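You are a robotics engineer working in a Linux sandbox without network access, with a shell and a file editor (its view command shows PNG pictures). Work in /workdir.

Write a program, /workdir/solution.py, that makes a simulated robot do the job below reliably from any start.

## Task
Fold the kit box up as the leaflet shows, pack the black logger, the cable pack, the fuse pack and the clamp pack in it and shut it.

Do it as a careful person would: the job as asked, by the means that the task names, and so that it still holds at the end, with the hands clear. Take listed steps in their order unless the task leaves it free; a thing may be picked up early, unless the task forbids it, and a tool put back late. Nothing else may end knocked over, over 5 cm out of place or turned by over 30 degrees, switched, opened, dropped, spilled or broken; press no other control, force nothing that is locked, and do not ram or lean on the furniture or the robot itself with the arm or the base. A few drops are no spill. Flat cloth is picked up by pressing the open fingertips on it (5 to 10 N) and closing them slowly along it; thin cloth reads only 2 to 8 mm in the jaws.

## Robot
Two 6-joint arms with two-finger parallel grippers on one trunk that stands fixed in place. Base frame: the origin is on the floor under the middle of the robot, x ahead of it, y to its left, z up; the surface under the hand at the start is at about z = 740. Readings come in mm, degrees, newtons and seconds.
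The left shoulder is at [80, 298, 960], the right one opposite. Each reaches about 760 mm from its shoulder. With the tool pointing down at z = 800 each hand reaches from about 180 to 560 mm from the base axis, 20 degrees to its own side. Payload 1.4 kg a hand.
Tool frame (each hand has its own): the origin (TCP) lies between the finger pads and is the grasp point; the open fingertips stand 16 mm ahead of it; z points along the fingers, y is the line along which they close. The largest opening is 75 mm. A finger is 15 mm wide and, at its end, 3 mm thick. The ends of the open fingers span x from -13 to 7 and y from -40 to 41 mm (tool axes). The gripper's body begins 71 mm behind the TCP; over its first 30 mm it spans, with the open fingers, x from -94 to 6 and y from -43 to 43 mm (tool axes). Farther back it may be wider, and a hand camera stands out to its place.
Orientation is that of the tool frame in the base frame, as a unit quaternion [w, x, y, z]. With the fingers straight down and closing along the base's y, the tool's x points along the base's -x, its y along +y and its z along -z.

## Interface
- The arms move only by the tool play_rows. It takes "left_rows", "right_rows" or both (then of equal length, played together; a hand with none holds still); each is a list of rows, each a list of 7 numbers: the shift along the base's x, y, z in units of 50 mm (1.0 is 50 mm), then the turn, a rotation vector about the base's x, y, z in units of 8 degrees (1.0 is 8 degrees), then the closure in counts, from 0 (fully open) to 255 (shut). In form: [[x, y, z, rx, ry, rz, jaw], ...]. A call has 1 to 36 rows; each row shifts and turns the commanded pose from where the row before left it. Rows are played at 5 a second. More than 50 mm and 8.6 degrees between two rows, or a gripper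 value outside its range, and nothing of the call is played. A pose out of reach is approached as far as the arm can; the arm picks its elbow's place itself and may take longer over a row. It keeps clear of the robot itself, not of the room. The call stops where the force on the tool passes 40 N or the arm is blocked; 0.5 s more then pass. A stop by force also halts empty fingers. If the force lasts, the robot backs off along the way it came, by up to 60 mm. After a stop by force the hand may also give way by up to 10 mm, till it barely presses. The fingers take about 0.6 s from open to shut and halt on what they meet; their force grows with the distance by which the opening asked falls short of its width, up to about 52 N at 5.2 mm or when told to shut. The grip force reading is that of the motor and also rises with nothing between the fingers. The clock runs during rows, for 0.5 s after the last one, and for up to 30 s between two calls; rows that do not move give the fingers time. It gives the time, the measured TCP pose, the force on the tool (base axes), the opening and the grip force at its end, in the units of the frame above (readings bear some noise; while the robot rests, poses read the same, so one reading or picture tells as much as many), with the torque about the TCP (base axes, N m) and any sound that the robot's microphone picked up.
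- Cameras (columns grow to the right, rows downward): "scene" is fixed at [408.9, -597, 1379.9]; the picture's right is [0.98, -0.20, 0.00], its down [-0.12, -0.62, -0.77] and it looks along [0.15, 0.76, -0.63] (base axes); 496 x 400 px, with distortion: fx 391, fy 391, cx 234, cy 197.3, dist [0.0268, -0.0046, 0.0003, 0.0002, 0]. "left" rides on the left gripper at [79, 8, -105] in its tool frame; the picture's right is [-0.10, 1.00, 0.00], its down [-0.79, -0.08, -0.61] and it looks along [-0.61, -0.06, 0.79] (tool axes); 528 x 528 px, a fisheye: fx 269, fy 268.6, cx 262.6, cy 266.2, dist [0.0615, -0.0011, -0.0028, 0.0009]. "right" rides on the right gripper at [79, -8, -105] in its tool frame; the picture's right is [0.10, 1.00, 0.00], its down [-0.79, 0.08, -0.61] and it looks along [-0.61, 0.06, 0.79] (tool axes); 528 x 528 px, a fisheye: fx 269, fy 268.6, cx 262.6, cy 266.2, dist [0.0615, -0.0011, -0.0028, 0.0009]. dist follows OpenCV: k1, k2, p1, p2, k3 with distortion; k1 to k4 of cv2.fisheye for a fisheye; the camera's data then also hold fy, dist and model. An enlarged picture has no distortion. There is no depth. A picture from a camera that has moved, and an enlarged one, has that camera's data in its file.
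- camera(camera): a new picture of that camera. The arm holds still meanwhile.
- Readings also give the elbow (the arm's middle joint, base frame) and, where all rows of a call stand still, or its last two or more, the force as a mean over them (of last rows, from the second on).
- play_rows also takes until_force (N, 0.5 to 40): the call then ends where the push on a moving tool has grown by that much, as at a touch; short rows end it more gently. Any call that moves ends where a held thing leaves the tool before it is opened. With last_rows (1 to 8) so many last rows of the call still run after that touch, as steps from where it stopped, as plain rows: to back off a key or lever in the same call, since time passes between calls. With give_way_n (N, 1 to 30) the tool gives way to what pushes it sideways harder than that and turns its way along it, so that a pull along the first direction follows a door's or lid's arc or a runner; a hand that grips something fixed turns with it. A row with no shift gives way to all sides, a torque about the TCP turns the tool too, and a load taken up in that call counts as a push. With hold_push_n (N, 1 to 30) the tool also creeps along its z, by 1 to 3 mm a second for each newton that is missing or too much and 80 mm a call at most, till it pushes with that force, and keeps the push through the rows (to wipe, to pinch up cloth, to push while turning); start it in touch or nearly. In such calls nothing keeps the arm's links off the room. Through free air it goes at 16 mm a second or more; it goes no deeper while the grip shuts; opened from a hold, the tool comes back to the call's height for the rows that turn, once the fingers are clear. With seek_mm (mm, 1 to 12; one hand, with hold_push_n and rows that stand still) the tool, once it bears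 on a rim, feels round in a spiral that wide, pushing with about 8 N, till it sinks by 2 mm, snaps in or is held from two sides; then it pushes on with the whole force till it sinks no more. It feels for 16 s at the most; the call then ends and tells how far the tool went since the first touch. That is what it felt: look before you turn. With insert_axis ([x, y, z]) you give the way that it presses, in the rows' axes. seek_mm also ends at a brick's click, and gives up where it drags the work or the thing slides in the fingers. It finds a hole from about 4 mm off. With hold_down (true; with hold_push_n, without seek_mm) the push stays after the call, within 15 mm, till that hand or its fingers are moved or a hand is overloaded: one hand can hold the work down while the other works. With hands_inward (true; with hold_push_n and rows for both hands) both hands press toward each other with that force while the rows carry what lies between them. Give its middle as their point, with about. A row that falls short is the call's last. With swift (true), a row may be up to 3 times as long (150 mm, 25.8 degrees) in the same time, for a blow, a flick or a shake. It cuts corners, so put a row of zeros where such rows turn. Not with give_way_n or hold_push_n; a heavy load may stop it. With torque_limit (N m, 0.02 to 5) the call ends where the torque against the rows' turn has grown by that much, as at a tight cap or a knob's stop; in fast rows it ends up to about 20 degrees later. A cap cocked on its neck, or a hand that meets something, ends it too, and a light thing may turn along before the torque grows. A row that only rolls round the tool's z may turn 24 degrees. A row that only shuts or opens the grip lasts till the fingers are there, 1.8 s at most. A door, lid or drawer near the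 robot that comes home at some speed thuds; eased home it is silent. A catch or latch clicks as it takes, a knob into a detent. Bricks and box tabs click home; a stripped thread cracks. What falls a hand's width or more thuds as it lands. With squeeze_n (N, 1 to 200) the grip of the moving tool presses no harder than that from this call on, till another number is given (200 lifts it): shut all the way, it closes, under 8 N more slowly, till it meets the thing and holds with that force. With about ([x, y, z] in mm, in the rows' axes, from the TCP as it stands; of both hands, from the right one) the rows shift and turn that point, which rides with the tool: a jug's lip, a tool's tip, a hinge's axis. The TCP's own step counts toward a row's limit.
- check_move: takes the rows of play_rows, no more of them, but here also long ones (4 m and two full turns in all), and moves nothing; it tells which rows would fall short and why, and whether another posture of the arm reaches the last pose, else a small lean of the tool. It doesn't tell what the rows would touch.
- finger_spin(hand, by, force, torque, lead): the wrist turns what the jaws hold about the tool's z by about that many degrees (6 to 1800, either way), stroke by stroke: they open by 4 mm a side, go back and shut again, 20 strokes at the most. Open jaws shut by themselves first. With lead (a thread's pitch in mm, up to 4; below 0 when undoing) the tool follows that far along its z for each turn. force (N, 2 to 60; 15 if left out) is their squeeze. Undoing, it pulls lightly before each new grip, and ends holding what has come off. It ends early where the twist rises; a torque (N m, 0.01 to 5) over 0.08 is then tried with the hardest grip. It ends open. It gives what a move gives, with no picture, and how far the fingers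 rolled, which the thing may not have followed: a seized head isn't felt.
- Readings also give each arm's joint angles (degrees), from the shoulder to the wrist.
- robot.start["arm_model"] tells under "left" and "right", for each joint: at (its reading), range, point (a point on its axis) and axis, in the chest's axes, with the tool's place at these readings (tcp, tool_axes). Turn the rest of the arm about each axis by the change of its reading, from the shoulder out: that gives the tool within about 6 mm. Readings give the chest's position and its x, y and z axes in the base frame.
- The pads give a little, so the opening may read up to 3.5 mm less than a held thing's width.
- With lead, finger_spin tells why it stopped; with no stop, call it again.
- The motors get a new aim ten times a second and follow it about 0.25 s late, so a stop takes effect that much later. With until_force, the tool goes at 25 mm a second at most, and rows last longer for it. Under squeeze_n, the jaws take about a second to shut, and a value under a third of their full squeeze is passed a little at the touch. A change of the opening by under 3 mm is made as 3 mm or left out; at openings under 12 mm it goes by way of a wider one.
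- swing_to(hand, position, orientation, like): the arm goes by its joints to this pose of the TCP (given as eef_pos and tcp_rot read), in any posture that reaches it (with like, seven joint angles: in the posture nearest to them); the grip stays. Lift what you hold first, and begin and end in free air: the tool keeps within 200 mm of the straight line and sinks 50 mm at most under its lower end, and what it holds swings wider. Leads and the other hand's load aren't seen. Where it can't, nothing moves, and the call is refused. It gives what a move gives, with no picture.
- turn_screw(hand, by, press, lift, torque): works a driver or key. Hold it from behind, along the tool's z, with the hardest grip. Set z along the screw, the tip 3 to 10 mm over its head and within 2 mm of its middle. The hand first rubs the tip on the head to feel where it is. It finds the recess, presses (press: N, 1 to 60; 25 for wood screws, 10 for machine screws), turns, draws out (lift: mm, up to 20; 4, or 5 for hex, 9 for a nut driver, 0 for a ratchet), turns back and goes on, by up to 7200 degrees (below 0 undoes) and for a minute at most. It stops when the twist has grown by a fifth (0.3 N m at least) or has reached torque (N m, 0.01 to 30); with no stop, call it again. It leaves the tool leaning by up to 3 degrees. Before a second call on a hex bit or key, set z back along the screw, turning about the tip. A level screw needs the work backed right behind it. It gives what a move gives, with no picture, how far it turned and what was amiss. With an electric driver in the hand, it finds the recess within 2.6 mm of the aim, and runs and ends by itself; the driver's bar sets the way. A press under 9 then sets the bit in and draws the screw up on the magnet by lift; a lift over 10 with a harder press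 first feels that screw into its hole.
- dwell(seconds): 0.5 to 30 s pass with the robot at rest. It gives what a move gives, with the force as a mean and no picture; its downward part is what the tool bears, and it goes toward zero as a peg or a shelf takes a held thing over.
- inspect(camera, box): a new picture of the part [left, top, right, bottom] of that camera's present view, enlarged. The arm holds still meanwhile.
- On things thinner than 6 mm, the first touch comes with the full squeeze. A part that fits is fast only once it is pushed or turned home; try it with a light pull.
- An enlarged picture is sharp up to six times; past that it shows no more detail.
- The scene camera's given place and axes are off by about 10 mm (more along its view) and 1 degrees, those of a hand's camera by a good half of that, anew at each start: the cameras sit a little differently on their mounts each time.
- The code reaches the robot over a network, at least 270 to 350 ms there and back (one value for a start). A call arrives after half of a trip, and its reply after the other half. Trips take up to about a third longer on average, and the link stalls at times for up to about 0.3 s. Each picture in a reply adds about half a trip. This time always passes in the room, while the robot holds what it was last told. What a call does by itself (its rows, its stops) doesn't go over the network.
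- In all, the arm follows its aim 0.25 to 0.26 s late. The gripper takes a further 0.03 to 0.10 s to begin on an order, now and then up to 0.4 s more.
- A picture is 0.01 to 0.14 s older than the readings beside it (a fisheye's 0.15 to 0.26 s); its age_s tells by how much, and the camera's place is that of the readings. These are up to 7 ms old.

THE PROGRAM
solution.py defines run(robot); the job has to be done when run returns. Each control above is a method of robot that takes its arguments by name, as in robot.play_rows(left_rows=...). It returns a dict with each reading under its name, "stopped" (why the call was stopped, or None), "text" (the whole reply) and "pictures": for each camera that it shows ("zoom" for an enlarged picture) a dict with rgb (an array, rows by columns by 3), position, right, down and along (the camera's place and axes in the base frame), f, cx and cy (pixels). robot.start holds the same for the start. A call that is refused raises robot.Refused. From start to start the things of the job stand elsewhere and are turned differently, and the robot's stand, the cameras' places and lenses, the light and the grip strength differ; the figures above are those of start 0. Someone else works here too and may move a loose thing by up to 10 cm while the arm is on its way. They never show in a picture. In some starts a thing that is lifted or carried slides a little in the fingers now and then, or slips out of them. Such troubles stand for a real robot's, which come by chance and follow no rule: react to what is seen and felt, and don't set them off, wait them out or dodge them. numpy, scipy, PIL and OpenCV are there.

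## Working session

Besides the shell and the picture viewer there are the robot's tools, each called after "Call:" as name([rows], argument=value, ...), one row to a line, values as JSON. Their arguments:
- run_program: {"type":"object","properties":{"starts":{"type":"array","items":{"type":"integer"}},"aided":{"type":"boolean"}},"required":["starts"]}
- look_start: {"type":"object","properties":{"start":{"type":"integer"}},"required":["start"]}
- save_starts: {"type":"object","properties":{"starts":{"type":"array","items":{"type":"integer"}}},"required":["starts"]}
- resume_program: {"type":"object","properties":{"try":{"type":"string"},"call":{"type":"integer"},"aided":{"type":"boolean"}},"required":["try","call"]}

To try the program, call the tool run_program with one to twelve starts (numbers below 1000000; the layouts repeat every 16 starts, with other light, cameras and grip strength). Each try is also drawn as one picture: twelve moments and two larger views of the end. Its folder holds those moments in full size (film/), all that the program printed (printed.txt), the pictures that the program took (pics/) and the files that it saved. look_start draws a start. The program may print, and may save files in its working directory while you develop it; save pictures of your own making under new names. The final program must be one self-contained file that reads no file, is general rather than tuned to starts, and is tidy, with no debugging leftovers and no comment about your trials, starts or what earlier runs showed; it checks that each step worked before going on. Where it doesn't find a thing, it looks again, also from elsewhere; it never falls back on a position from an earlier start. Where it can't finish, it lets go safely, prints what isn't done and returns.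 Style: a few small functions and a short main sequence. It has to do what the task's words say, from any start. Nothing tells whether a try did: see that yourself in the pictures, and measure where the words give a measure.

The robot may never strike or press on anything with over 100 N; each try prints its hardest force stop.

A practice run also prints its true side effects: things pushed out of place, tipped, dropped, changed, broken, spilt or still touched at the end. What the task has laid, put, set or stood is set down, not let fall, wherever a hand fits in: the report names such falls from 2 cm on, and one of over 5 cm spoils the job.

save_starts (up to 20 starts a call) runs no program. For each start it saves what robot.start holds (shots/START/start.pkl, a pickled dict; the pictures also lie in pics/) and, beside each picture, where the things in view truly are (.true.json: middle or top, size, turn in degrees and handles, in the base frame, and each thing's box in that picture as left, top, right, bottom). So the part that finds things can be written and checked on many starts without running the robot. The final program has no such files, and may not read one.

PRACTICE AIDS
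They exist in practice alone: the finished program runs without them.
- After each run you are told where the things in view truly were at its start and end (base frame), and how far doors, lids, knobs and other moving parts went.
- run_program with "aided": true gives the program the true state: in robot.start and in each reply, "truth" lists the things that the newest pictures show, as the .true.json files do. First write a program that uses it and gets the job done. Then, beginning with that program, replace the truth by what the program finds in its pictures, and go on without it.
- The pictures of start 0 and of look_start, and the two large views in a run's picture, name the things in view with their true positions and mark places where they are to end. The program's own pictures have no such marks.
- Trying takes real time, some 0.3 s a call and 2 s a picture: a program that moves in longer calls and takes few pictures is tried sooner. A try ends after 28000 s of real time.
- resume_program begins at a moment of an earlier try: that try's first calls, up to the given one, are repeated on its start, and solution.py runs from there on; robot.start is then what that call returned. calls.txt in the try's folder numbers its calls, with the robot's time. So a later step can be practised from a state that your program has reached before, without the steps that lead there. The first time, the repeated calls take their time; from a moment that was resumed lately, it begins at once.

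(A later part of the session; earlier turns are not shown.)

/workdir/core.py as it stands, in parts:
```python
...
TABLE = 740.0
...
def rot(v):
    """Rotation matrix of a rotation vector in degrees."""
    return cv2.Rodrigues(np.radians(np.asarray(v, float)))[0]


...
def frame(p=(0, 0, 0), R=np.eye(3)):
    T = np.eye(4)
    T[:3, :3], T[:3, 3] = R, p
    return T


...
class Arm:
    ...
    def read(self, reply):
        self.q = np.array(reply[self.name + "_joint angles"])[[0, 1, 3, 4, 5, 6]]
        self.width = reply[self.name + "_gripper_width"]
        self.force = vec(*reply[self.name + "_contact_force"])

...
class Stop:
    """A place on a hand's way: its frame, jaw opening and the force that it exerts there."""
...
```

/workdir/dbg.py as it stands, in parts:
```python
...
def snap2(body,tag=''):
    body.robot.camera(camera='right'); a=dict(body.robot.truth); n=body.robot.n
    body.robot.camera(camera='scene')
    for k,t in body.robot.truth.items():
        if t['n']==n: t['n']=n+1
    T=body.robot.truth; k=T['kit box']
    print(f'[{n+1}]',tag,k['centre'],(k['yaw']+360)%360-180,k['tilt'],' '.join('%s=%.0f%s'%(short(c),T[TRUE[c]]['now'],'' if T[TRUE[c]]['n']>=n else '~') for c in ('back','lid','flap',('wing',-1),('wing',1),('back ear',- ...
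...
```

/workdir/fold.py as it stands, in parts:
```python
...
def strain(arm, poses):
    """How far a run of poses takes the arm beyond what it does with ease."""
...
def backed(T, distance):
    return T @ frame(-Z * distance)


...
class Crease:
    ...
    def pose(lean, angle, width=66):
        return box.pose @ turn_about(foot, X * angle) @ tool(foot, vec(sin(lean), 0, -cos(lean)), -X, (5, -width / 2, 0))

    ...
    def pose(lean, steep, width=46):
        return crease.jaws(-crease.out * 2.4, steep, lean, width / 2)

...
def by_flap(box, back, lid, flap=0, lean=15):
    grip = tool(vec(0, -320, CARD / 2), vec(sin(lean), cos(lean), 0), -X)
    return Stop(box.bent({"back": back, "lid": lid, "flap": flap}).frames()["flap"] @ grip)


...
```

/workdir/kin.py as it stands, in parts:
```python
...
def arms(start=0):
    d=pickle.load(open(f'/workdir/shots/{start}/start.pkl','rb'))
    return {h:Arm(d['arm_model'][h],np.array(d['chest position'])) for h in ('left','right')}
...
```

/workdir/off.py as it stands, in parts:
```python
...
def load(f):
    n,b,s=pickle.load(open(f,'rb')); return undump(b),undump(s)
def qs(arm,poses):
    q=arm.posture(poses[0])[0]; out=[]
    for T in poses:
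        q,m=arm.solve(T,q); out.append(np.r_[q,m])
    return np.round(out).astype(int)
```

```bash
cd /workdir && cat fold.py dbg.py mk.py off.py e45.py
```

```text
# ---------------------------------------------------------------- folding

def strain(arm, poses):
    """How far a run of poses takes the arm beyond what it does with ease."""
    q, worst = arm.posture(poses[0])[0], 0
    for T in poses:
        q, miss = arm.solve(T, q)
        worst = max(worst, miss + max(0, q[2] - 152) + max(0, 50 - q[2]))
    return worst


def easiest(arm, options, poses):
    """The first of the options whose poses the arm takes with most ease."""
    return min(options, key=lambda option: round(strain(arm, poses(option))))


def swing(box, grip, crease, angles):
    """Frames of a grip that rides on a panel while its crease bends."""
    return [box.bent({crease: a}).frames()[crease] @ grip for a in angles]


def backed(T, distance):
    return T @ frame(-Z * distance)


def steps(start, end, size=5):
    return np.linspace(start, end, int(abs(end - start) / size) + 2)


class Crease:
    """A level crease as a hand meets it: `u` runs outward from it, `z` upward from the card."""

    SPOTS = {"side": (30, 49.4), "wing": (-232, 41.6), "flap": (0, 42.6), "inner": (-9, 47.4)}

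    def __init__(self, box, hand, panel):
        _, out, distance, _ = PANELS[panel]
        spot, self.depth = self.SPOTS[panel if isinstance(panel, str) else panel[0]]
        self.origin = box.at(*(out * distance + spot * abs(out[[1, 0, 2]]) + Z * CARD))
        self.out = box.way(*out)
        self.home = box.way(*(-X if out[1] else Y * side_of(hand)))

    def way(self, angle):
        return self.out * cos(angle) + Z * sin(angle)

    def jaws(self, point, steep, lean, offset):
        """Jaws across the crease, the hand standing at the angle `steep`, their middle `offset` outward of a point."""
        return tool(self.origin + point + self.way(steep - 90) * offset,
                    -self.way(steep) * cos(lean) - self.home * sin(lean), self.home, (6, 0, 0))


def pinch(body, box, hand, x, y, top, leans=(0, 10, 20, 28), P=16, SQ=11):
    """Lift an edge from the table: one finger stands on the card while the other takes the edge along."""
    arm, foot = body.arms[hand], vec(x, y, CARD - 1)

    def pose(lean, angle, width=66):
        return box.pose @ turn_about(foot, X * angle) @ tool(foot, vec(sin(lean), 0, -cos(lean)), -X, (5, -width / 2, 0))

    lean = easiest(arm, leans, lambda a: [pose(a, t) for t in (-4, 20, 40, top)])
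    go(body, hand, raised(pose(lean, -4, OPEN), 10), OPEN)
    stops = [Stop(pose(lean, -4, w), w, -Z * 3) for w in (OPEN, OPEN, 70, 65, 65)]
    body.move({hand: stops + [Stop(pose(lean, -4), push=-Z * P * k) for k in (0.5, 0.8, 1)]}, step=4); tell(body,box,hand,'dn')
    angles = np.r_[-4, -4, -3:4, steps(5, top, 4)]
    body.move({hand: [Stop(pose(lean, -4), 0, -Z * P)] + [Stop(pose(lean, a), push=-Z * P) for a in angles]}, rest=2, squeeze_n=SQ); tell(body,box,hand,'top')
    held = arm.width
    body.move({hand: [Stop(pose(lean, top, 70), 70)] * 2 + [Stop(backed(pose(lean, top, 70), 40))]})
    return held


def twist_side(body, box, hand, s, top=54, SQ=30):
    """Start a side by turning it at its lifted ear."""
    side = ("side", s)
    grips = [tool(vec(117 * s, 112, 4), vec(0, -sin(a), -cos(a)), Y, (6, 0, 0)) for a in (20, 30)]
    grip = easiest(body.arms[hand], grips, lambda g: swing(box, g, side, (0, 20, 40, top)))
    start = box.frames()[side] @ grip
    go(body, hand, backed(start, 30), 66)
    body.move({hand: [Stop(start), Stop(start, push=-Z * 3)]}, step=10)
    body.move({hand: [Stop(start, 0, -Z * 3)]}, rest=4, squeeze_n=SQ); tell(body,box,hand,'sq')
    body.move({hand: [Stop(T, push=-Z * 3) for T in swing(box, grip, side, steps(0, top))]}, rest=2); tell(body,box,hand,'top')
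    back = swing(box, grip, side, steps(top, 0.6 * (top - 13), 7))
    body.move({hand: [Stop(T) for T in back] + [Stop(back[-1], 66)] * 2 + [Stop(backed(back[-1], 50))]})


def lever(body, box, hand, panel, top=145):
    """Take a started panel nearly upright, with one finger in its crease and the other at its edge."""
    crease = Crease(box, hand, panel)

    def pose(lean, steep, width=46):
        return crease.jaws(-crease.out * 2.4, steep, lean, width / 2)

    lean, top = easiest(body.arms[hand], [(a, t) for t in (top, top - 10) for a in (10, 25, 35)],
                        lambda o: [pose(o[0], t) for t in (90, 120, o[1])])
    go(body, hand, raised(pose(lean, 90, 62), 8), 62)
    stops = [Stop(pose(lean, 90, 62), push=-Z * P) for P in (0, 6, 12)]
    stops += [Stop(pose(lean, 90), 0, -Z * 12)] * 2 + [Stop(pose(lean, a), push=-Z * 12) for a in steps(90, top)]
    body.move({hand: stops}, rest=2, squeeze_n=15); tell(body,box,hand,'lever %d %d'%(lean,top)); snap(body)
    held = body.arms[hand].width
    body.move({hand: [Stop(pose(lean, top, 64), 64)] * 2 + [Stop(backed(pose(lean, top - 20, 64), 50))]})
    return held


def overbend(body, box, hand, panel, top=152, wait=0, P=8):
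    """Draw a panel upright between the jaws, then bend it well past upright."""
    crease, start = Crease(box, hand, panel), min(box.angles[panel], 65)
    deep = min(crease.depth * sin(start) - 6, 0.55 * crease.depth)

    def stop(lean, angle, clear=0):
        steep = max(angle, 90)
        width = deep * sin(steep - angle) / cos(steep - angle) + CARD + 2 * clear
        edge = crease.way(angle) * crease.depth + (crease.way(angle - 90) - Z) * CARD / 2
        pose = crease.jaws(edge - crease.way(steep) * deep, steep, lean, clear - width / 2)
        return Stop(pose, width if angle < 88 else 0, -Z * np.interp(angle, (start, 90, top), (0, 2, P)))

    lean = easiest(body.arms[hand], (10, 20, 30), lambda a: [stop(a, t).pose for t in (start, 90, 115, 135)])
    ready = stop(lean, start, 12)
    go(body, hand, ready.pose, ready.jaw)
    body.move({hand: [stop(lean, a) for a in np.r_[start, steps(start, 90, 8)]]}, rest=2, squeeze_n=200); tell(body,box,hand,'sq%d'%lean)
    body.move({hand: [stop(lean, a) for a in steps(90, top)]}, rest=3); tell(body,box,hand,'top')
    for _ in range(wait): body.robot.dwell(seconds=15)
    snap(body)
    back = [stop(lean, a) for a in steps(top, 90, 7)]
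    body.move({hand: back + [Stop(back[-1].pose, 36)] * 2 + [Stop(backed(back[-1].pose, 50))]})


def flatten(body, box, hand, panel, top=168, P=18):
    """Fold a standing panel nearly flat between a finger on the card and one behind the panel."""
    crease = Crease(box, hand, panel)
    behind = crease.depth + 6

    def stop(lean, steep, width, force=1):
        return Stop(crease.jaws(-crease.out * behind, steep, lean, width / 2), width, (-Z * P - crease.out * 4) * force)

    lean = easiest(body.arms[hand], (10, 20, 30), lambda a: [stop(a, t, 50).pose for t in (90, 125)])
    go(body, hand, raised(stop(lean, 92, 73).pose, 8), 73)
    stops = [stop(lean, 92, 73, k) for k in (0, 0.5, 1)]
    stops += [stop(lean, a, w) for a, w in zip(steps(92, 122, 4), np.linspace(70, 58, 9))]
    stops += [stop(lean, 124, w) for w in steps(55, 10, 5)]
    body.move({hand: stops}, rest=3, squeeze_n=200); tell(body,box,hand,'flat'); snap(body)
    body.move({hand: [stop(lean, a, w, k) for a, w, k in ((124, 25, 1), (120, 40, 1), (112, 55, 1), (104, 66, 0.5), (98, 70, 0))]})
    lift_off(body, hand)


def turn_ear(body, box, hand, ear, top=166):
    """Take an ear by its faces from above and roll it in."""
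    s, out = ear[1], PANELS[ear][1]
    upright, spot = box.bent({("side", s): 88}), X * s * 128 + out * 121 + Z * CARD / 2
    options = [(tool(spot, -X * s, out * c), max(a, box.angles[ear])) for a in (5, 20, 35) for c in (-1, 1)]
    grip, first = easiest(body.arms[hand], options, lambda o: swing(upright, o[0], ear, (o[1], 90, 125, top - 4)))
    poses = swing(upright, grip, ear, steps(first, top, 7))
    start = poses[0].copy()
    start[:3, 3] = box.at(*spot, ear) * [1, 1, 0] + Z * start[2, 3]
    go(body, hand, start, 44)
    body.move({hand: [Stop(blend(start, poses[0], t), 44 * (1 - t)) for t in (0.3, 0.6, 1, 1, 1)] + [Stop(T) for T in poses]}, turn=8, rest=3, squeeze_n=200); tell(body,box,hand,'top'); snap(body)
    back = swing(upright, grip, ear, steps(top, 90, 7))
    body.move({hand: [Stop(T) for T in back] + [Stop(back[-1], 30)] * 2 + [Stop(raised(back[-1], 50))]}, turn=8, rest=0)


def hold_side(body, box, hand, s, y, force=18, lean=30):
    """Keep the box still and one side upright, with a hand that leans away to its own side."""
    away = side_of(hand)

    def pose(angle):
        spot = box.bent({("side", s): angle}).at(s * 118, y, CARD / 2, ("side", s)) * [1, 1, 0] + Z * (TABLE + 11)
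        return tool(spot, box.way(0, -sin(lean) * away, -cos(lean)), box.way(0, away, 0))

    go(body, hand, pose(box.angles["side", s]), 40)
    body.move({hand: [Stop(pose(a), w) for a, w in ((82, 26), (88, 12), (91, 0))]}, rest=4, squeeze_n=200)
    return Stop(pose(91), push=-Z * force)


def let_go(body, hand, jaw=40):
    here = body.arms[hand].place()
    body.move({hand: [Stop(here)] * 3 + [Stop(here, jaw)] * 2 + [Stop(backed(here, 60))]})


BOX=[0]
def front_stop(box, y, z, tilt, width, finger, push=(0, 0)):
    """Jaws across the front wall with the tip of the inner (-1) or outer (1) finger at (y, z)."""
    return Stop(placed(box, (0, y, z), (0, -sin(tilt), -cos(tilt)), -X, (0, finger * width / 2, 0)), width, box.way(0, *push))


def raise_front(body, box, hand, holder, grip):
    """Tip the box, slip a finger under its front edge and push the front wall up."""
    def stop(angle, radius, force=4):
        return front_stop(box, 86.5 + radius * cos(angle), 5 + radius * sin(angle), 35, 70, 1,
                          (-force, force * cos(angle) / 4))

    def tipped(angle):
        return turn_about(box.at(0, -341, 0), box.way(angle, 0, 0)) @ grip.pose

    body.move({holder: [Stop(tipped(a)) for a in (0, 1, 2, 3, 3.6)]}); snap(body)
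    go(body, hand, stop(0, 125).pose, 70); tell(body,box,hand,'at')
    body.move({hand: [stop(0, r, 0) for r in (110, 100, 93, 88)]}); tell(body,box,hand,'in'); snap(body)
    body.move({holder: [Stop(tipped(a), push=grip.push * k) for a, k in ((2, 0), (1, 0.2), (0, 0.5), (0, 1))],
               hand: [stop(a, 88, f) for a, f in ((0, 1), (2, 2), (4, 3), (6, 4))]}); snap(body)
    body.move({hand: [stop(a, 88) for a in steps(8, 86, 6)]}); tell(body,box,hand,'up'); snap(body)
    body.move({hand: [stop(a, 90, 0) for a in (80, 65, 50)] + [Stop(raised(stop(35, 115).pose, 70))]}); snap(body)


def roll_front(body, box, hand):
    """Roll the inner wall over the ears and down into the box."""
    def stop(y, z, width=0, push=(0, 0)):
        return front_stop(box, y + 2, z, 0, width, -1, push)

    go(body, hand, stop(168, 62).pose, 0, 130); tell(body,box,hand,'at')
    body.move({hand: [stop(y, z, 0, (-4, 0)) for y, z in ((128, 70), (105, 84), (85, 90), (70, 87))]}, step=8, rest=0); tell(body,box,hand,'up'); snap(body)
    over = [stop(84 - 36 * sin(a), 55 + 36 * cos(a), min(54, 2 * (a - 30)), (-7 * cos(a), -6 * sin(a))) for a in steps(35, 90, 7)]
    down = [stop(48 + (50 - z) / 4, z, 52 - (50 - z) / 2.5, (0, -5)) for z in steps(50, 16, 4)]
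    body.move({hand: over + down}, rest=2); tell(body,box,hand,'down'); snap(body)
    shut = [stop(y, 17, w, (0, -1)) for y, w in zip(steps(57, 74, 3), np.linspace(36, 14, 7))]
    body.move({hand: shut}, squeeze_n=25); tell(body,box,hand,'shut'); snap(body)


def squeeze_front(body, box, hand):
    """Squeeze the double wall so that its tabs start in their slots."""
    def squeezing(lean, force):
        return Stop(placed(box, (0, 83, 19), (0, sin(lean), -cos(lean)), -X), 0, -Z * force)

    body.move({hand: [squeezing(0, 1)] * 6 + [squeezing(0, 8), squeezing(4, 8), squeezing(8, 8)]}, rest=2, squeeze_n=25); tell(body,box,hand,'sq'); snap(body)
    body.move({hand: [squeezing(3, 1)]})
    let_go(body, hand)


def press_front(body, box, hand):
    """Press the tabs home from above."""
    pose = placed(box, (0, 82, 53), -Z, Y)
    go(body, hand, raised(pose, 10), 70)
    body.move({hand: [Stop(pose, push=-Z * force) for force in (0, 8, 16, 22, 26)]}, step=4, rest=3); tell(body,box,hand,'seat'); snap(body)
    lift_off(body, hand)


class Hold:
    """A hand that has the box by its double front wall."""

    def __init__(self, body, box, hand):
        self.body, self.hand, self.grip = body, hand, tool(vec(0, 83, 20), -Z, -X)
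        go(body, hand, box.pose @ self.grip, 44)
        body.move({hand: [Stop(box.pose @ self.grip, 0)]}, rest=6, squeeze_n=30)

    def stop(self, box, force=0):
        return Stop(box.pose @ self.grip, push=-Z * force)

    def carry(self, box, goal):
        self.body.move({self.hand: [self.stop(Box(blend(box.pose, goal, t))) for t in (0, 1)] + [self.stop(Box(goal), 10)]},
                       step=12, turn=4, rest=2)
        box.pose = goal

    def release(self, box):
        here = self.stop(box)
        self.body.move({self.hand: [here] * 3 + [Stop(here.pose, 44)] * 2 + [Stop(raised(here.pose, 70))]})


def tipped(box, angle):
    """The box with its back end lifted."""
    return Box(turn_about(box.at(0, 88, 0), box.way(-angle, 0, 0)) @ box.pose, box.angles)


def by_flap(box, back, lid, flap=0, lean=15):
    grip = tool(vec(0, -320, CARD / 2), vec(sin(lean), cos(lean), 0), -X)
    return Stop(box.bent({"back": back, "lid": lid, "flap": flap}).frames()["flap"] @ grip)


def take_flap(body, box, hand, hold):
    """Tip the box so that the lid stands clear of the table, take the flap and set the box down again."""
    body.move({hold.hand: [hold.stop(tipped(box, a)) for a in steps(0, 22, 3)]}); snap(body)
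    start = by_flap(tipped(box, 22), -3, 0).pose
    body.move({hand: way_to(body, hand, backed(start, 50), 70) + [Stop(start)]}, step=40, turn=8); tell(body,box,hand,'at'); snap(body)
    body.move({hand: [Stop(start, 0)]}, rest=4, squeeze_n=200); tell(body,box,hand,'sq')
    ts = np.linspace(0, 1, 9)
    body.move({hold.hand: [hold.stop(tipped(box, 22 - 22 * t)) for t in ts] + [hold.stop(box, 12)],
               hand: [by_flap(tipped(box, 22 - 22 * t), 0, 35 * t) for t in ts]}); snap(body)


def turn_wing(body, box, hand, s, top=166):
    """Take a wing by its faces from the flap's end and roll it in."""
    wing, grip = ("wing", s), tool(vec(119 * s, -268, CARD / 2), Y, -X * s)

    def pose(angle, lid=33):
        return box.bent({"lid": lid, wing: angle}).frames()[wing] @ grip

    start = pose(0, box.angles["lid"])
    body.move({hand: way_to(body, hand, backed(start, 80), OPEN, 270) + [Stop(backed(start, d)) for d in (30, 8, 3, 0)]},
              step=40, turn=8); tell(body,box,hand,'at')
    body.move({hand: [Stop(start, 0)]}, rest=4, squeeze_n=200); tell(body,box,hand,'sq')
    body.move({hand: [Stop(pose(a)) for a in steps(10, top, 7)]}, turn=8, rest=3); tell(body,box,hand,'top'); snap2(body)
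    end = pose(88, 42)
    body.move({hand: [Stop(pose(a)) for a in steps(top, 100, 7)] + [Stop(end)] + [Stop(end, 24)] * 2 + [Stop(backed(end, 90))]}, turn=8, rest=0); snap2(body)
    box.angles.update({"lid": 45, wing: 88})


def raise_back(body, box, hand, hold):
    """Tip the box, lay the fingers under its back wall and push that upright by its top corner."""
    def stop(tilt, angle, force=0):
        wall = tipped(box, tilt).bent({"back": angle})
        steep = np.interp(tilt + angle, (16, 100), (27, 92))
        along = box.way(sin(15), cos(15) * cos(steep), -cos(15) * sin(steep))
        return Stop(tool(wall.at(0, -136, -10, "back"), along, box.way(-1, 0, 0), (0, 0, -24)), 0, wall.way(0, 0, force, "back"))

    start = stop(16, -10).pose
    body.move({hand: [Stop(backed(start, 270), 0)]})
    body.move({hold.hand: [hold.stop(tipped(box, a)) for a in steps(0, 16, 3)]})
    body.move({hand: [Stop(backed(start, d)) for d in (60, 30, 10, 0)]}); tell(body,box,hand,'at')
    for part in np.split(np.linspace(0, 100, 15), 3):
        tilts = np.interp(part, (10, 55), (16, 0))
        stops = [stop(t, a, min(6, 2 + a / 3)) for t, a in zip(tilts, part)]
        body.move({hand: stops, hold.hand: [Stop(hold.stop(tipped(box, t)).pose, push=-s.push * [0.5, 0.5, 0] - Z * 4) for t, s in zip(tilts, stops)]}, rest=2)
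        tell(body,box,hand,'up'); snap2(body)
    body.move({hand: [stop(0, a) for a in (85, 70, 55, 40, 30)] + [Stop(backed(stop(0, 30).pose, 130))], hold.hand: [hold.stop(box, 12)]}); snap2(body)


def turn_flap(body, box, hand, top=140):
    """Take the flap by its faces and bend it over while lowering the lid."""
    back, lid = box.angles["back"], box.angles["lid"]
    low = 12 - back
    start = by_flap(box, back, lid, 0, 32).pose
    body.move({hand: way_to(body, hand, backed(start, 60), OPEN, 290) + [Stop(start)]}, step=40, turn=8); tell(body,box,hand,'at')
    body.move({hand: [Stop(start, 0)]}, rest=4, squeeze_n=200); tell(body,box,hand,'sq')
    body.move({hand: [by_flap(box, back, lid + (low - lid) * t, top * t, 32) for t in np.linspace(0, 1, 22)]}, rest=2); tell(body,box,hand,'top'); snap2(body)
    stops = [by_flap(box, back, low + (25 - low) * t, top + (75 - top) * t, 32) for t in np.linspace(0, 1, 9)]
    body.move({hand: stops + [Stop(stops[-1].pose, 60)] * 2 + [Stop(backed(stops[-1].pose, 60))]}); snap2(body)

import pickle, base64, zlib, traceback
np.set_printoptions(precision=1, suppress=True, linewidth=220)
class Spy:
    def __init__(s, robot, n=0):
        s.told=set(); s.robot=robot; s.start=robot.start; s.Refused=robot.Refused; s.n=n; s.truth={}; s.log=[]; s.note(robot.start)
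    def note(s,r):
        for t in r.get('truth',[]) or []: s.truth[t['name'].replace('kit box ','')]=dict(t,n=s.n)
    def __getattr__(s,k):
        f=getattr(s.robot,k)
        def g(**kw):
            s.n+=1; r=f(**kw); s.note(r)
            odd=[l[:130] for l in r['text'].split('\n') if l.strip() and not l.startswith(('left_','right_','clock','chest','taken','stops so far','left joints allow','right joints allow')) and l[:22] not in s.told and 'times; it has' not in l]
            s.told|={l[:22] for l in odd if not any(w in l for w in ('short','click','sound','stop','hear'))}
            if any('out of reach' in l for l in odd):
                s.far=s.__dict__.get('far',0)+1
                if s.far>3: raise SystemExit('OUT OF REACH '+str(odd))
            if odd: print('TEXT',s.n,odd,[k for k in r if 'sound' in k])
            return r
        return g
def checkpoint(name, body, state):
    spy=body.robot; body.robot=None; rep=body.reply; body.reply=None
    pickle.dump((spy.n,dump(body),dump(state)),open(f'ck_{name}.pkl','wb')); body.robot=spy; body.reply=rep
    print('CHECKPOINT',name,spy.n)
def dump(o):
    if isinstance(o,dict): return {k:dump(v) for k,v in o.items()}
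    if type(o).__name__ in ('Body','Arm','Box'): return ('OBJ',type(o).__name__,dump(o.__dict__))
    return o
def undump(o):
    if isinstance(o,dict): return {k:undump(v) for k,v in o.items()}
    if isinstance(o,tuple) and len(o)==3 and isinstance(o[0],str) and o[0]=='OBJ':
        c=globals()[o[1]]; x=c.__new__(c); x.__dict__.update(undump(o[2])); return x
    return o
def restore(robot):
    n,b,s=pickle.loads(zlib.decompress(base64.b64decode(STATE)))
    body=undump(b); body.robot=Spy(robot,n); body.reply=robot.start
    for a in body.arms.values(): a.__dict__.setdefault("push",np.zeros(3)); a.__dict__.setdefault("plan",a.q); a.__dict__.setdefault("way",np.zeros(6))
    return body,undump(s)
def peek(body,P,tag='',half=62):
    """scene zoom + true angles"""
    spy=body.robot
    sc=SCENE; d=np.array(P)-sc['position']; z=d@sc['along']; u=[sc['cx']+sc['f']*(d@sc['right'])/z,sc['cy']+sc['f']*(d@sc['down'])/z]
    h=half*sc['f']/z/0.4; u=[np.clip(u[0],h,495-h),np.clip(u[1],h*.8,399-h*.8)]
    spy.inspect(camera='scene',box=[int(u[0]-h),int(u[1]-h*.8),int(u[0]+h),int(u[1]+h*.8)])
    angs(body,tag)
def angs(body,tag=''):
    T=body.robot.truth; k=T.get('kit box')
    print(f'[{body.robot.n}]',tag,k and (k['centre'],k['yaw'],k['tilt']),{n:t['now'] for n,t in T.items() if 'now' in t and abs(t['now'])>0.5})
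def say(body,h,B,tag='',at=(0,0,0)):
    a=body.arms[h]; T=inverse(B)@a.pose()
    print(tag,h,'tip',apply(T,at),'z',np.round(T[:3,2],2).tolist(),'lag',a.aim-a.q,'F',a.force@B[:3,:3],'w',a.width)

def zoom(body,h,P,half=45):
    a=body.arms[h]; lens=dict(cx=262.6,cy=266.2,f=269,fy=268.6,dist=[0.0615,-0.0011,-0.0028,0.0009])
    u=project(lens,apply(inverse(a.pose()@a.mount),P))
    u=np.clip(u,half,527-half)
    return body.robot.inspect(camera=h,box=[int(u[0]-half),int(u[1]-half),int(u[0]+half),int(u[1]+half)])

def now(body,name):
    t=body.robot.truth.get(name,{'now':np.nan,'n':-1})
    return t['now'] if t['n']==body.robot.n else -1000-t['now']
def true_box(body):
    k=body.robot.truth['kit box']
    return frame((k['centre'][0],k['centre'][1],TABLE),rot(Z*(k['yaw']-180)))

TRUE={'front':'front wall','top':'wall top','inner':'inner wall','back':'back wall','lid':'lid','flap':'lid flap'}
for _s,_n in ((-1,'right'),(1,'left')):
    for _a,_b in (('side','side'),('front ear','front ear'),('back ear','back ear'),('wing','lid wing')): TRUE[_a,_s]=_n+' '+_b
def short(c): return c if isinstance(c,str) else ''.join(w[0] for w in c[0].split())+'-+'[c[1]>0]
def show(body,box,tag=''):
    T=body.robot.truth; k=T.get('kit box'); n=body.robot.n
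    t=lambda c:(lambda e:'?' if e is None else '%.0f%s'%(e['now'],'' if e['n']>=n-1 else '~'))(T.get(TRUE[c]))
    print(f'[{n}]',tag,'%.1f %.1f %.1f'%(*box.pose[:2,3],yaw_of(box.pose)),getattr(box,'fit',''),k and (k['centre'][:2],(k['yaw']+360)%360-180,k['tilt']),
          ' '.join('%s=%.0f/%s'%(short(c),box.angles[c],t(c)) for c in TRUE if abs(box.angles[c])>1 or abs(T.get(TRUE[c],{'now':0})['now'])>1))
def trues(body,tag=''):
    T=body.robot.truth; k=T.get('kit box'); n=body.robot.n
    print(f'[{n}]',tag,k and (k['centre'],(k['yaw']+360)%360-180,k['tilt']),' '.join('%s=%.0f%s'%(short(c),T[TRUE[c]]['now'],'' if T[TRUE[c]]['n']>=n-1 else '~') for c in TRUE if abs(T.get(TRUE[c],{'now':0})['now'])>1))
_picture=Body.picture
def _saving(self,hand):
    shot=_picture(self,hand)
    if isinstance(self.robot,Spy): pickle.dump((shot,self.eye(shot),dict(self.robot.truth)),open('shot_%03d.pkl'%self.robot.n,'wb'))
    return shot
Body.picture=_saving
def tell(body,box,h,tag=''):
    a=body.arms[h]; T=inverse(box.pose)@a.pose()
    print(tag,'(%.0f %.0f %.0f) w%.1f F(%.0f %.0f %.0f)'%(*T[:3,3],a.width,*(a.force@box.pose[:3,:3])),body.reply.get('stopped') or '',end='| ')
def snap(body,tag=''):
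    body.robot.camera(camera='scene'); trues(body,tag)
def refresh(robot,n):
    body,box=restore(robot); body.robot.n=n
    for h in HANDS: body.arms[h].read(robot.start); body.arms[h].jaw=body.arms[h].width
    for h in HANDS: body.resync(h)
    return body,box
def fine(body,*names):
    body.robot.camera(camera='scene'); T=body.robot.truth
    print('[%d]'%body.robot.n,' '.join('%s=%.1f%s'%(short(c),T[TRUE[c]]['now'],'' if T[TRUE[c]]['n']>=body.robot.n else '~') for c in names),T['kit box']['centre'])
def snap2(body,tag=''):
    body.robot.camera(camera='right'); a=dict(body.robot.truth); n=body.robot.n
    body.robot.camera(camera='scene')
    for k,t in body.robot.truth.items():
        if t['n']==n: t['n']=n+1
    T=body.robot.truth; k=T['kit box']
    print(f'[{n+1}]',tag,k['centre'],(k['yaw']+360)%360-180,k['tilt'],' '.join('%s=%.0f%s'%(short(c),T[TRUE[c]]['now'],'' if T[TRUE[c]]['n']>=n else '~') for c in ('back','lid','flap',('wing',-1),('wing',1),('back ear',-1),('back ear',1)) if TRUE[c] in T))
def held(body,hand='left'):
    h=Hold.__new__(Hold); h.body,h.hand,h.grip=body,hand,tool(vec(0,83,20),-Z,-X); return h
def qs(arm,poses):
    q=arm.posture(poses[0])[0]; out=[]
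    for T in poses:
        q,m=arm.solve(T,q); out.append(np.r_[q,m])
    return np.round(out).astype(int)
import sys,base64,zlib,pickle,re,os
parts=os.environ.get('PARTS','core.py box.py cal.py act.py fold.py dbg.py').split()
s=''.join(open(p).read() for p in parts)+open(sys.argv[1]).read()
st=int(sys.argv[2]); sc=pickle.load(open(f'shots/{st%16}/start.pkl','rb'))['pictures']['scene']
s+='\nSCENE={'+','.join(f'"{k}":np.array({sc[k].tolist() if hasattr(sc[k],"tolist") else sc[k]})' for k in ('position','right','down','along','f','cx','cy'))+'}\n'
if len(sys.argv)>3:
    raw=open(sys.argv[3],'rb').read(); s+='STATE="'+base64.b64encode(zlib.compress(raw)).decode()+'"\n'
    print('resume',os.path.dirname(sys.argv[3]),'call',pickle.loads(raw)[0])
else: s+='STATE=None\n'
open('solution.py','w').write(s)
import pickle,sys,zlib,base64
src=''.join(open(p).read() for p in 'core.py box.py cal.py act.py fold.py dbg.py'.split())
exec(src)
def load(f):
    n,b,s=pickle.load(open(f,'rb')); return undump(b),undump(s)
def qs(arm,poses):
    q=arm.posture(poses[0])[0]; out=[]
    for T in poses:
        q,m=arm.solve(T,q); out.append(np.r_[q,m])
    return np.round(out).astype(int)
def run(robot):
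    body,box=restore(robot); L,R=body.arms['left'],body.arms['right']; hold=held(body)
    box.angles.update(back=45,lid=50)
    hold.carry(box,frame((385,70,TABLE),rot(Z*-20)))
    for s in (FAR,NEAR): turn_wing(body,box,'right',s)
    checkpoint('wings',body,box)
    turn_flap(body,box,'right')
    body.move({'right':way_to(body,'right',raised(parked('right'),40),OPEN,290)})
    hold.carry(box,frame((400,70,TABLE),rot(Z*0))); snap2(body)
    hold.release(box)
    box.angles.update(back=40,lid=25,flap=75)
    look(body,box,'left',{'back':(20,55),'lid':(0,55),'flap':(50,95)},over=(10,30)); show(body,box)
    checkpoint('flap',body,box)
```

```bash
cd /workdir; ls runs | tail -12; ls runs/075_start13 runs/075_start13/pics; cat runs/075_start13/printed.txt; cat e43.py e44.py e42.py e32.py
```

```text
064_start13
065_start13
066_start13
067_start13
068_start13
069_start13
070_start13
071_start13
072_start13
073_start13
074_start13
075_start13
runs/075_start13:
calls.txt
film
film.png
pics
printed.txt
solution.py

runs/075_start13/pics:
333_scene.json
333_scene.png
338_right.json
338_right.png
339_scene.json
339_scene.png
341_right.json
341_right.png
342_scene.json
342_scene.png
346_right.json
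346_right.png
347_scene.json
347_scene.png
at (114 -113 165) w75.0 F(-3 -4 -1) | sq (114 -115 165) w2.0 F(-6 -5 0) | top (67 -148 167) w3.4 F(4 3 -1) | [285]  [388.0, 64.0, 743.0] -20.0 1 back=44~ lid=33 flap=-17 w+=151 be-=91~ be+=87
[288]  [389.0, 64.0, 741.0] -20.0 0 back=44~ lid=39 flap=-6 w+=85 be-=91 be+=87~
at (-120 -122 166) w75.0 F(0 -0 2) | sq (-119 -122 170) w2.0 F(-1 1 -3) | top (-60 -140 169) w2.4 F(0 3 -1) | [293]  [385.0, 65.0, 744.0] -22.0 2 back=44~ lid=34 flap=-20 w-=155 w+=85 be-=91~ be+=87~
TEXT 294 ['right hand out of reach, approached as far as the arm can: row 15 (row 15: the arm would meet the other arm; short by 10.0 mm and '] []
Traceback (most recent call last):
  File "solution.py", line 1155, in run
    for s in (FAR,NEAR): turn_wing(body,box,'right',s)
                         ~~~~~~~~~^^^^^^^^^^^^^^^^^^^^
  File "solution.py", line 1007, in turn_wing
    body.move({hand: [Stop(pose(a)) for a in steps(top, 100, 7)] + [Stop(end)] + [Stop(end, 24)] * 2 + [Stop(backed(end, 90))]}, turn=8, rest=0); snap2(body)
    ~~~~~~~~~^^^^^^^^^^^^^^^^^^^^^^^^^^^^^^^^^^^^^^^^^^^^^^^^^^^^^^^^^^^^^^^^^^^^^^^^^^^^^^^^^^^^^^^^^^^^^^^^^^^^^^^^^^^^^^^^^^^^^^^^^^^^^^^^^^^
  File "solution.py", line 274, in move
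    self.play({h: a + a[-1:] * rest for h, a in aims.items()}, **options)
    ~~~~~~~~~^^^^^^^^^^^^^^^^^^^^^^^^^^^^^^^^^^^^^^^^^^^^^^^^^^^^^^^^^^^^
  File "solution.py", line 269, in play
    raise Trouble(why)
<run_path>.Trouble: a pose was out of reach
def run(robot):
    body,box=restore(robot); L,R=body.arms['left'],body.arms['right']
    press_front(body,box,'left')
    look(body,box,'left'); show(body,box)
    hold=Hold(body,box,'left')
    take_flap(body,box,'right',hold)
    body.move({'right':[by_flap(box,0,l) for l in steps(35,108,7)]+[by_flap(box,0,l) for l in steps(108,55,10)]})
    let_go(body,'right',60); snap2(body)
    checkpoint('lid',body,box)
    raise_back(body,box,'right',hold)
    park(body,'right')
    hold.carry(box,frame((400,120,TABLE),rot(Z*-20))); snap2(body)
    checkpoint('back',body,box)
def run(robot):
    body,box=restore(robot); L,R=body.arms['left'],body.arms['right']; hold=held(body)
    raise_back(body,box,'right',hold)
    body.move({'right':[Stop(raised(parked('right'),40),OPEN,free=True)]})
    hold.carry(box,frame((400,120,TABLE),rot(Z*-20))); snap2(body)
    box.angles.update(back=45,lid=38)
    checkpoint('back',body,box)
    if body.robot.truth['back wall']['now']<35: return
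    for s in (NEAR,FAR):
        print(qs(R,swing(box,tool(vec(115*s,-266,1.5),Y,-X*s),('wing',s),(80,0,80,160))).tolist())
def run(robot):
    body,box=refresh(robot,165); L,R=body.arms['left'],body.arms['right']
    hold(body,box,'left',0,110,10)
    for s in (FAR,NEAR):
        turn_ear(body,box,'right',('back ear',s)); box.angles['back ear',s]=86
    park(body,'right'); lift_off(body,'left')
    look(body,box,'left'); show(body,box); park(body,'left')
    hold(body,box,'right',0,-110,10)
    for s in (FAR,NEAR):
        turn_ear(body,box,'left',('front ear',s)); box.angles['front ear',s]=86
    park(body,'left'); lift_off(body,'right'); park(body,'right')
    look(body,box,'left'); show(body,box); park(body,'left')
    checkpoint('ears',body,box)
    grip=hold_side(body,box,'right',NEAR,-25)
    box.angles['side',NEAR]=90
    look(body,box,'left',over=(10,130)); show(body,box)
    raise_front(body,box,'left','right',grip)
    if body.robot.truth['front wall']['now']<20: return
    box.angles.update(front=42,inner=5,top=2)
    look(body,box,'left',over=(10,130)); show(body,box)
    checkpoint('raised',body,box)
    roll_front(body,box,'left')
    print('CLICK',seat_front(body,box,'left'))
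    park(body,'left'); let_go(body,'right'); park(body,'right')
    box.angles.update(front=90,top=90,inner=90)
    for s in (1,-1): box.angles.update({('side',s):90,('front ear',s):90})
    look(body,box,'left'); show(body,box)
    checkpoint('front',body,box)
def run(robot):
    body,box=restore(robot); L,R=body.arms['left'],body.arms['right']
    for s in (FAR,NEAR):
        p=('side',s); over=(10,0) if s==FAR else (-40,0)
        if s==NEAR:
            if pinch(body,box,'left',111*s,77,58)<45: return
            box.angles['front ear',s]=28
            look(body,box,'left')
            twist_side(body,box,'left',s)
            box.angles[p]=24
            look(body,box,'left',None,over); show(body,box)
            lever(body,box,'left',p)
            box.angles[p]=40
            look(body,box,'left',{p:(20,60)},over); show(body,box)
        for i in range(3):
            overbend(body,box,'left',p,152+3*i); box.angles.update({p:85,('front ear',s):0,('back ear',s):-8})
            look(body,box,'left',{p:(20,95)},over); show(body,box)
            if box.angles[p]<60: return
            if box.angles[p]>85: break
    checkpoint('sides',body,box)
    hold(body,box,'left',0,110,10)
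    for s in (FAR,NEAR):
        turn_ear(body,box,'right',('back ear',s)); box.angles['back ear',s]=76
    park(body,'right'); lift_off(body,'left')
    look(body,box,'left'); show(body,box); park(body,'left')
    hold(body,box,'right',0,-110,10)
    for s in (FAR,NEAR):
        turn_ear(body,box,'left',('front ear',s),148); box.angles['front ear',s]=80
    park(body,'left'); lift_off(body,'right'); park(body,'right')
    look(body,box,'left'); show(body,box); park(body,'left')
    checkpoint('ears',body,box)
```

View /workdir/runs/075_start13/pics/347_scene.png

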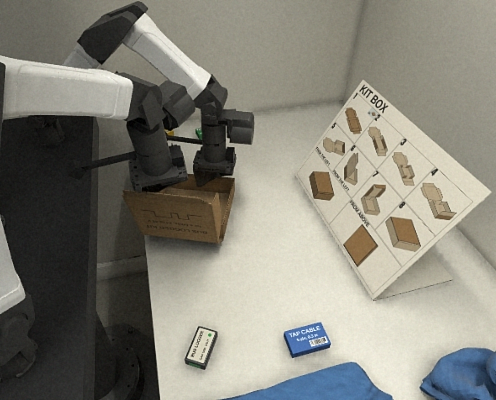

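View /workdir/runs/075_start13/pics/341_right.png

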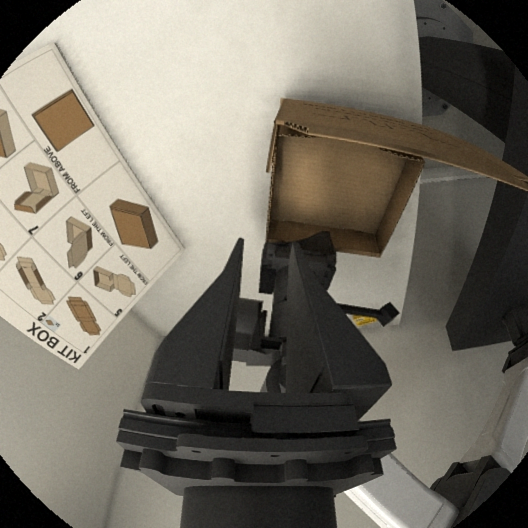

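```bash
cd /workdir && cat runs/075_start13/calls.txt | tail -22 | cut -c1-160; cat mont.py; cat shots/13/pics/*scene.true.json 2>/dev/null | head -c 3000; ls shots/13 shots/13/pics
```

```text
275 695.8 s camera
276 700.0 s play_rows
277 702.4 s play_rows
278 702.7 s camera
279 703.1 s camera
280 706.0 s play_rows
281 710.0 s play_rows
282 711.9 s play_rows
283 718.9 s play_rows
284 719.3 s camera
285 719.7 s camera
286 724.9 s play_rows
287 725.2 s camera
288 725.7 s camera
289 730.9 s play_rows
290 732.7 s play_rows
291 739.3 s play_rows
292 739.7 s camera
293 740.1 s camera
294 744.1 s play_rows
295 745.2 s swing_to
296 746.2 s swing_to
import sys
from PIL import Image
def mont(files,out,cols=3,scale=1.0):
    ims=[Image.open(f).convert('RGB') if isinstance(f,str) else Image.fromarray(f) for f in files]
    w=max(i.size[0] for i in ims);h=max(i.size[1] for i in ims)
    rows=(len(ims)+cols-1)//cols
    W=Image.new('RGB',(w*cols,h*rows))
    for i,m in enumerate(ims): W.paste(m,((i%cols)*w,(i//cols)*h))
    if scale!=1: W=W.resize((int(W.size[0]*scale),int(W.size[1]*scale)),Image.LANCZOS)
    W.save(out)
if __name__=='__main__':
    mont(sys.argv[3:],'/workdir/v/a.png',int(sys.argv[1]),float(sys.argv[2]))
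{"time_s": 0.0, "things": [{"name": "kit box", "centre": [443.0, 120.0, 741.0], "size": [183.0, 173.0, 3.0], "yaw": -173.0, "tilt": 0, "foot_top_z": [740.0, 743.0], "box": [170, 167, 256, 225]}, {"name": "black logger", "centre": [343.0, -296.0, 749.0], "size": [70.0, 40.0, 18.0], "yaw": 59.0, "tilt": 0, "foot_top_z": [740.0, 758.0], "box": [184, 326, 218, 370]}, {"name": "kit box inside", "top": [443.0, 119.0, 743.0], "size": [156.0, 136.0], "yaw": -173.0}, {"name": "cable pack", "centre": [537.0, -328.0, 749.0], "size": [75.0, 45.0, 18.0], "yaw": 2.0, "tilt": 0, "foot_top_z": [740.0, 758.0], "box": [284, 322, 331, 358]}, {"name": "fuse pack", "centre": [352.0, 429.0, 748.0], "size": [50.0, 35.0, 17.0], "yaw": 20.0, "tilt": 0, "foot_top_z": [740.0, 757.0]}, {"name": "clamp pack", "centre": [482.0, 400.0, 749.0], "size": [60.0, 40.0, 18.0], "yaw": -171.0, "tilt": 0, "foot_top_z": [740.0, 758.0], "box": [195, 124, 217, 140]}, {"name": "kit box right front ear", "centre": [315.0, 218.0, 741.0], "handles": [[316.0, 241.0, 741.0]], "moves": "turns", "axis": [0.99, 0.12, 0.0], "pivot": [317.0, 189.0, 741.0], "now": -0.0, "shut_open": [90.0, 0.0], "box": [151, 171, 169, 186]}, {"name": "kit box right side", "centre": [328.0, 107.0, 741.0], "moves": "turns", "axis": [-0.12, 0.99, 0.0], "pivot": [352.0, 109.0, 741.0], "now": 0.0, "shut_open": [90.0, 0.0], "box": [153, 182, 186, 230]}, {"name": "kit box right back ear", "centre": [341.0, -3.0, 741.0], "handles": [[347.0, -24.0, 741.0]], "moves": "turns", "axis": [-0.99, -0.12, 0.0], "pivot": [337.0, 24.0, 741.0], "now": 0.0, "shut_open": [90.0, 0.0], "box": [168, 224, 191, 245]}, {"name": "kit box right lid wing", "centre": [364.0, -111.0, 741.0], "handles": [[351.0, -124.0, 741.0]], "moves": "turns", "axis": [-0.12, 0.99, 0.0],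 "pivot": [382.0, -106.0, 741.0], "now": 0.0, "shut_open": [90.0, 0.0], "box": [183, 241, 215, 292]}, {"name": "kit box front wall", "centre": [430.0, 231.0, 741.0], "moves": "turns", "axis": [0.99, 0.12, 0.0], "pivot": [433.0, 206.0, 741.0], "now": -0.0, "shut_open": [90.0, 0.0], "box": [165, 157, 232, 181]}, {"name": "kit box wall top", "centre": [427.0, 258.0, 741.0], "moves": "turns", "axis": [0.99, 0.12, 0.0], "pivot": [427.0, 255.0, 741.0], "now": -0.0, "shut_open": [90.0, 0.0], "box": [167, 156, 226, 171]}, {"name": "kit box inner wall", "centre": [423.0, 286.0, 741.0], "handles": [[422.0, 302.0, 741.0]], "moves": "turns", "axis": [0.99, 0.12, 0.0], "pivot": [426.0, 262.0, 741.0], "now": -0.0, "shut_open": [90.0, 0.0], "box": [173, 147, 225, 168]}, {"name": "kit box back wall", "centre": [456.0, 10.0, 741.0], "moves": "turns", "axis": [-0.99, -0.12, 0.0], "pivot": [453.0, 34.0, 741.0], "now": -0.0, "shut_open": [90.0, 0.0], "box": [187, 207, 263, 240]}, {"name": "kit box lid", "centre": [468.0, -96.0, 741.0], "moves": "turns", "axis": [-0.99, -0.12, 0.0], "pivot": [459.0, -14.0, 741.0], "now": 0.0, "shut_open": [90.0, 0.0], "box": [194, 220, 291, 295]}, {"name": "kit box lidshots/13:
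pics
start.pkl

shots/13/pics:
000_left.json
000_left.png
000_left.true.json
000_right.json
000_right.png
000_right.true.json
000_scene.json
000_scene.png
000_scene.true.json
```

```bash
cd /workdir && python3 - <<'E'
import re
s=open('fold.py').read()
s=s.replace("end = pose(88, 42)","end = pose(88)").replace("[Stop(backed(end, 90))]}, turn=8, rest=0); snap2(body)\n    box.angles.update({\"lid\": 45, wing: 88})","[Stop(backed(end, 85))]}, turn=8, rest=0); snap2(body)\n    box.angles.update({\"lid\": 40, wing: 88})")
open('fold.py','w').write(s)
E
cat > a20.py <<'E'
from off import *
body,box=load('runs/074_start13/ck_back.pkl'); R=body.arms['right']; L=body.arms['left']
for x,y,yaw in ((385,70,-20),(400,70,0),(400,110,0),(420,130,-10),(400,130,15)):
    box.pose=frame((x,y,TABLE),rot(Z*yaw))
    for lean in (20,32):
        ps=[by_flap(box,44,38+(-32-38)*t,140*t,lean).pose for t in np.linspace(0,1,8)]
        print(x,y,yaw,lean,round(strain(R,ps)),qs(R,ps)[[0,4,7]].tolist())
E
python3 a20.py
```

```text
385 70 -20 20 14 [[40, 7, 99, 57, 104, 63, 0], [44, 28, 91, 82, 122, 67, 0], [46, 52, 89, 86, 131, 73, 14]]
385 70 -20 32 6 [[47, 3, 106, 51, 116, 68, 0], [49, 24, 98, 76, 131, 70, 0], [51, 53, 92, 86, 138, 77, 6]]
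400 70 0 20 0 [[31, 17, 88, 55, 94, 35, 0], [36, 30, 86, 66, 127, 34, 0], [40, 58, 78, 77, 149, 50, 0]]
400 70 0 32 0 [[35, 7, 102, 40, 102, 37, 0], [39, 21, 102, 48, 133, 29, 0], [43, 48, 96, 54, 155, 38, 0]]
400 110 0 20 3 [[36, 22, 81, 57, 96, 40, 0], [40, 37, 75, 73, 127, 40, 0], [44, 63, 66, 86, 146, 54, 3]]
400 110 0 32 0 [[40, 13, 95, 42, 105, 42, 0], [44, 27, 92, 55, 134, 36, 0], [47, 55, 83, 68, 154, 47, 0]]
420 130 -10 20 21 [[40, 25, 77, 60, 100, 53, 0], [43, 43, 65, 86, 125, 55, 1], [46, 60, 68, 86, 139, 59, 21]]
420 130 -10 32 8 [[44, 17, 89, 48, 111, 55, 0], [47, 36, 79, 73, 134, 54, 0], [49, 61, 71, 86, 147, 62, 8]]
400 130 15 20 0 [[35, 34, 62, 62, 90, 25, 0], [39, 43, 65, 65, 127, 20, 0], [43, 65, 61, 67, 153, 27, 0]]
400 130 15 32 0 [[37, 22, 84, 42, 95, 26, 0], [41, 31, 88, 41, 130, 13, 0], [45, 51, 90, 28, 156, 6, 0]]
```

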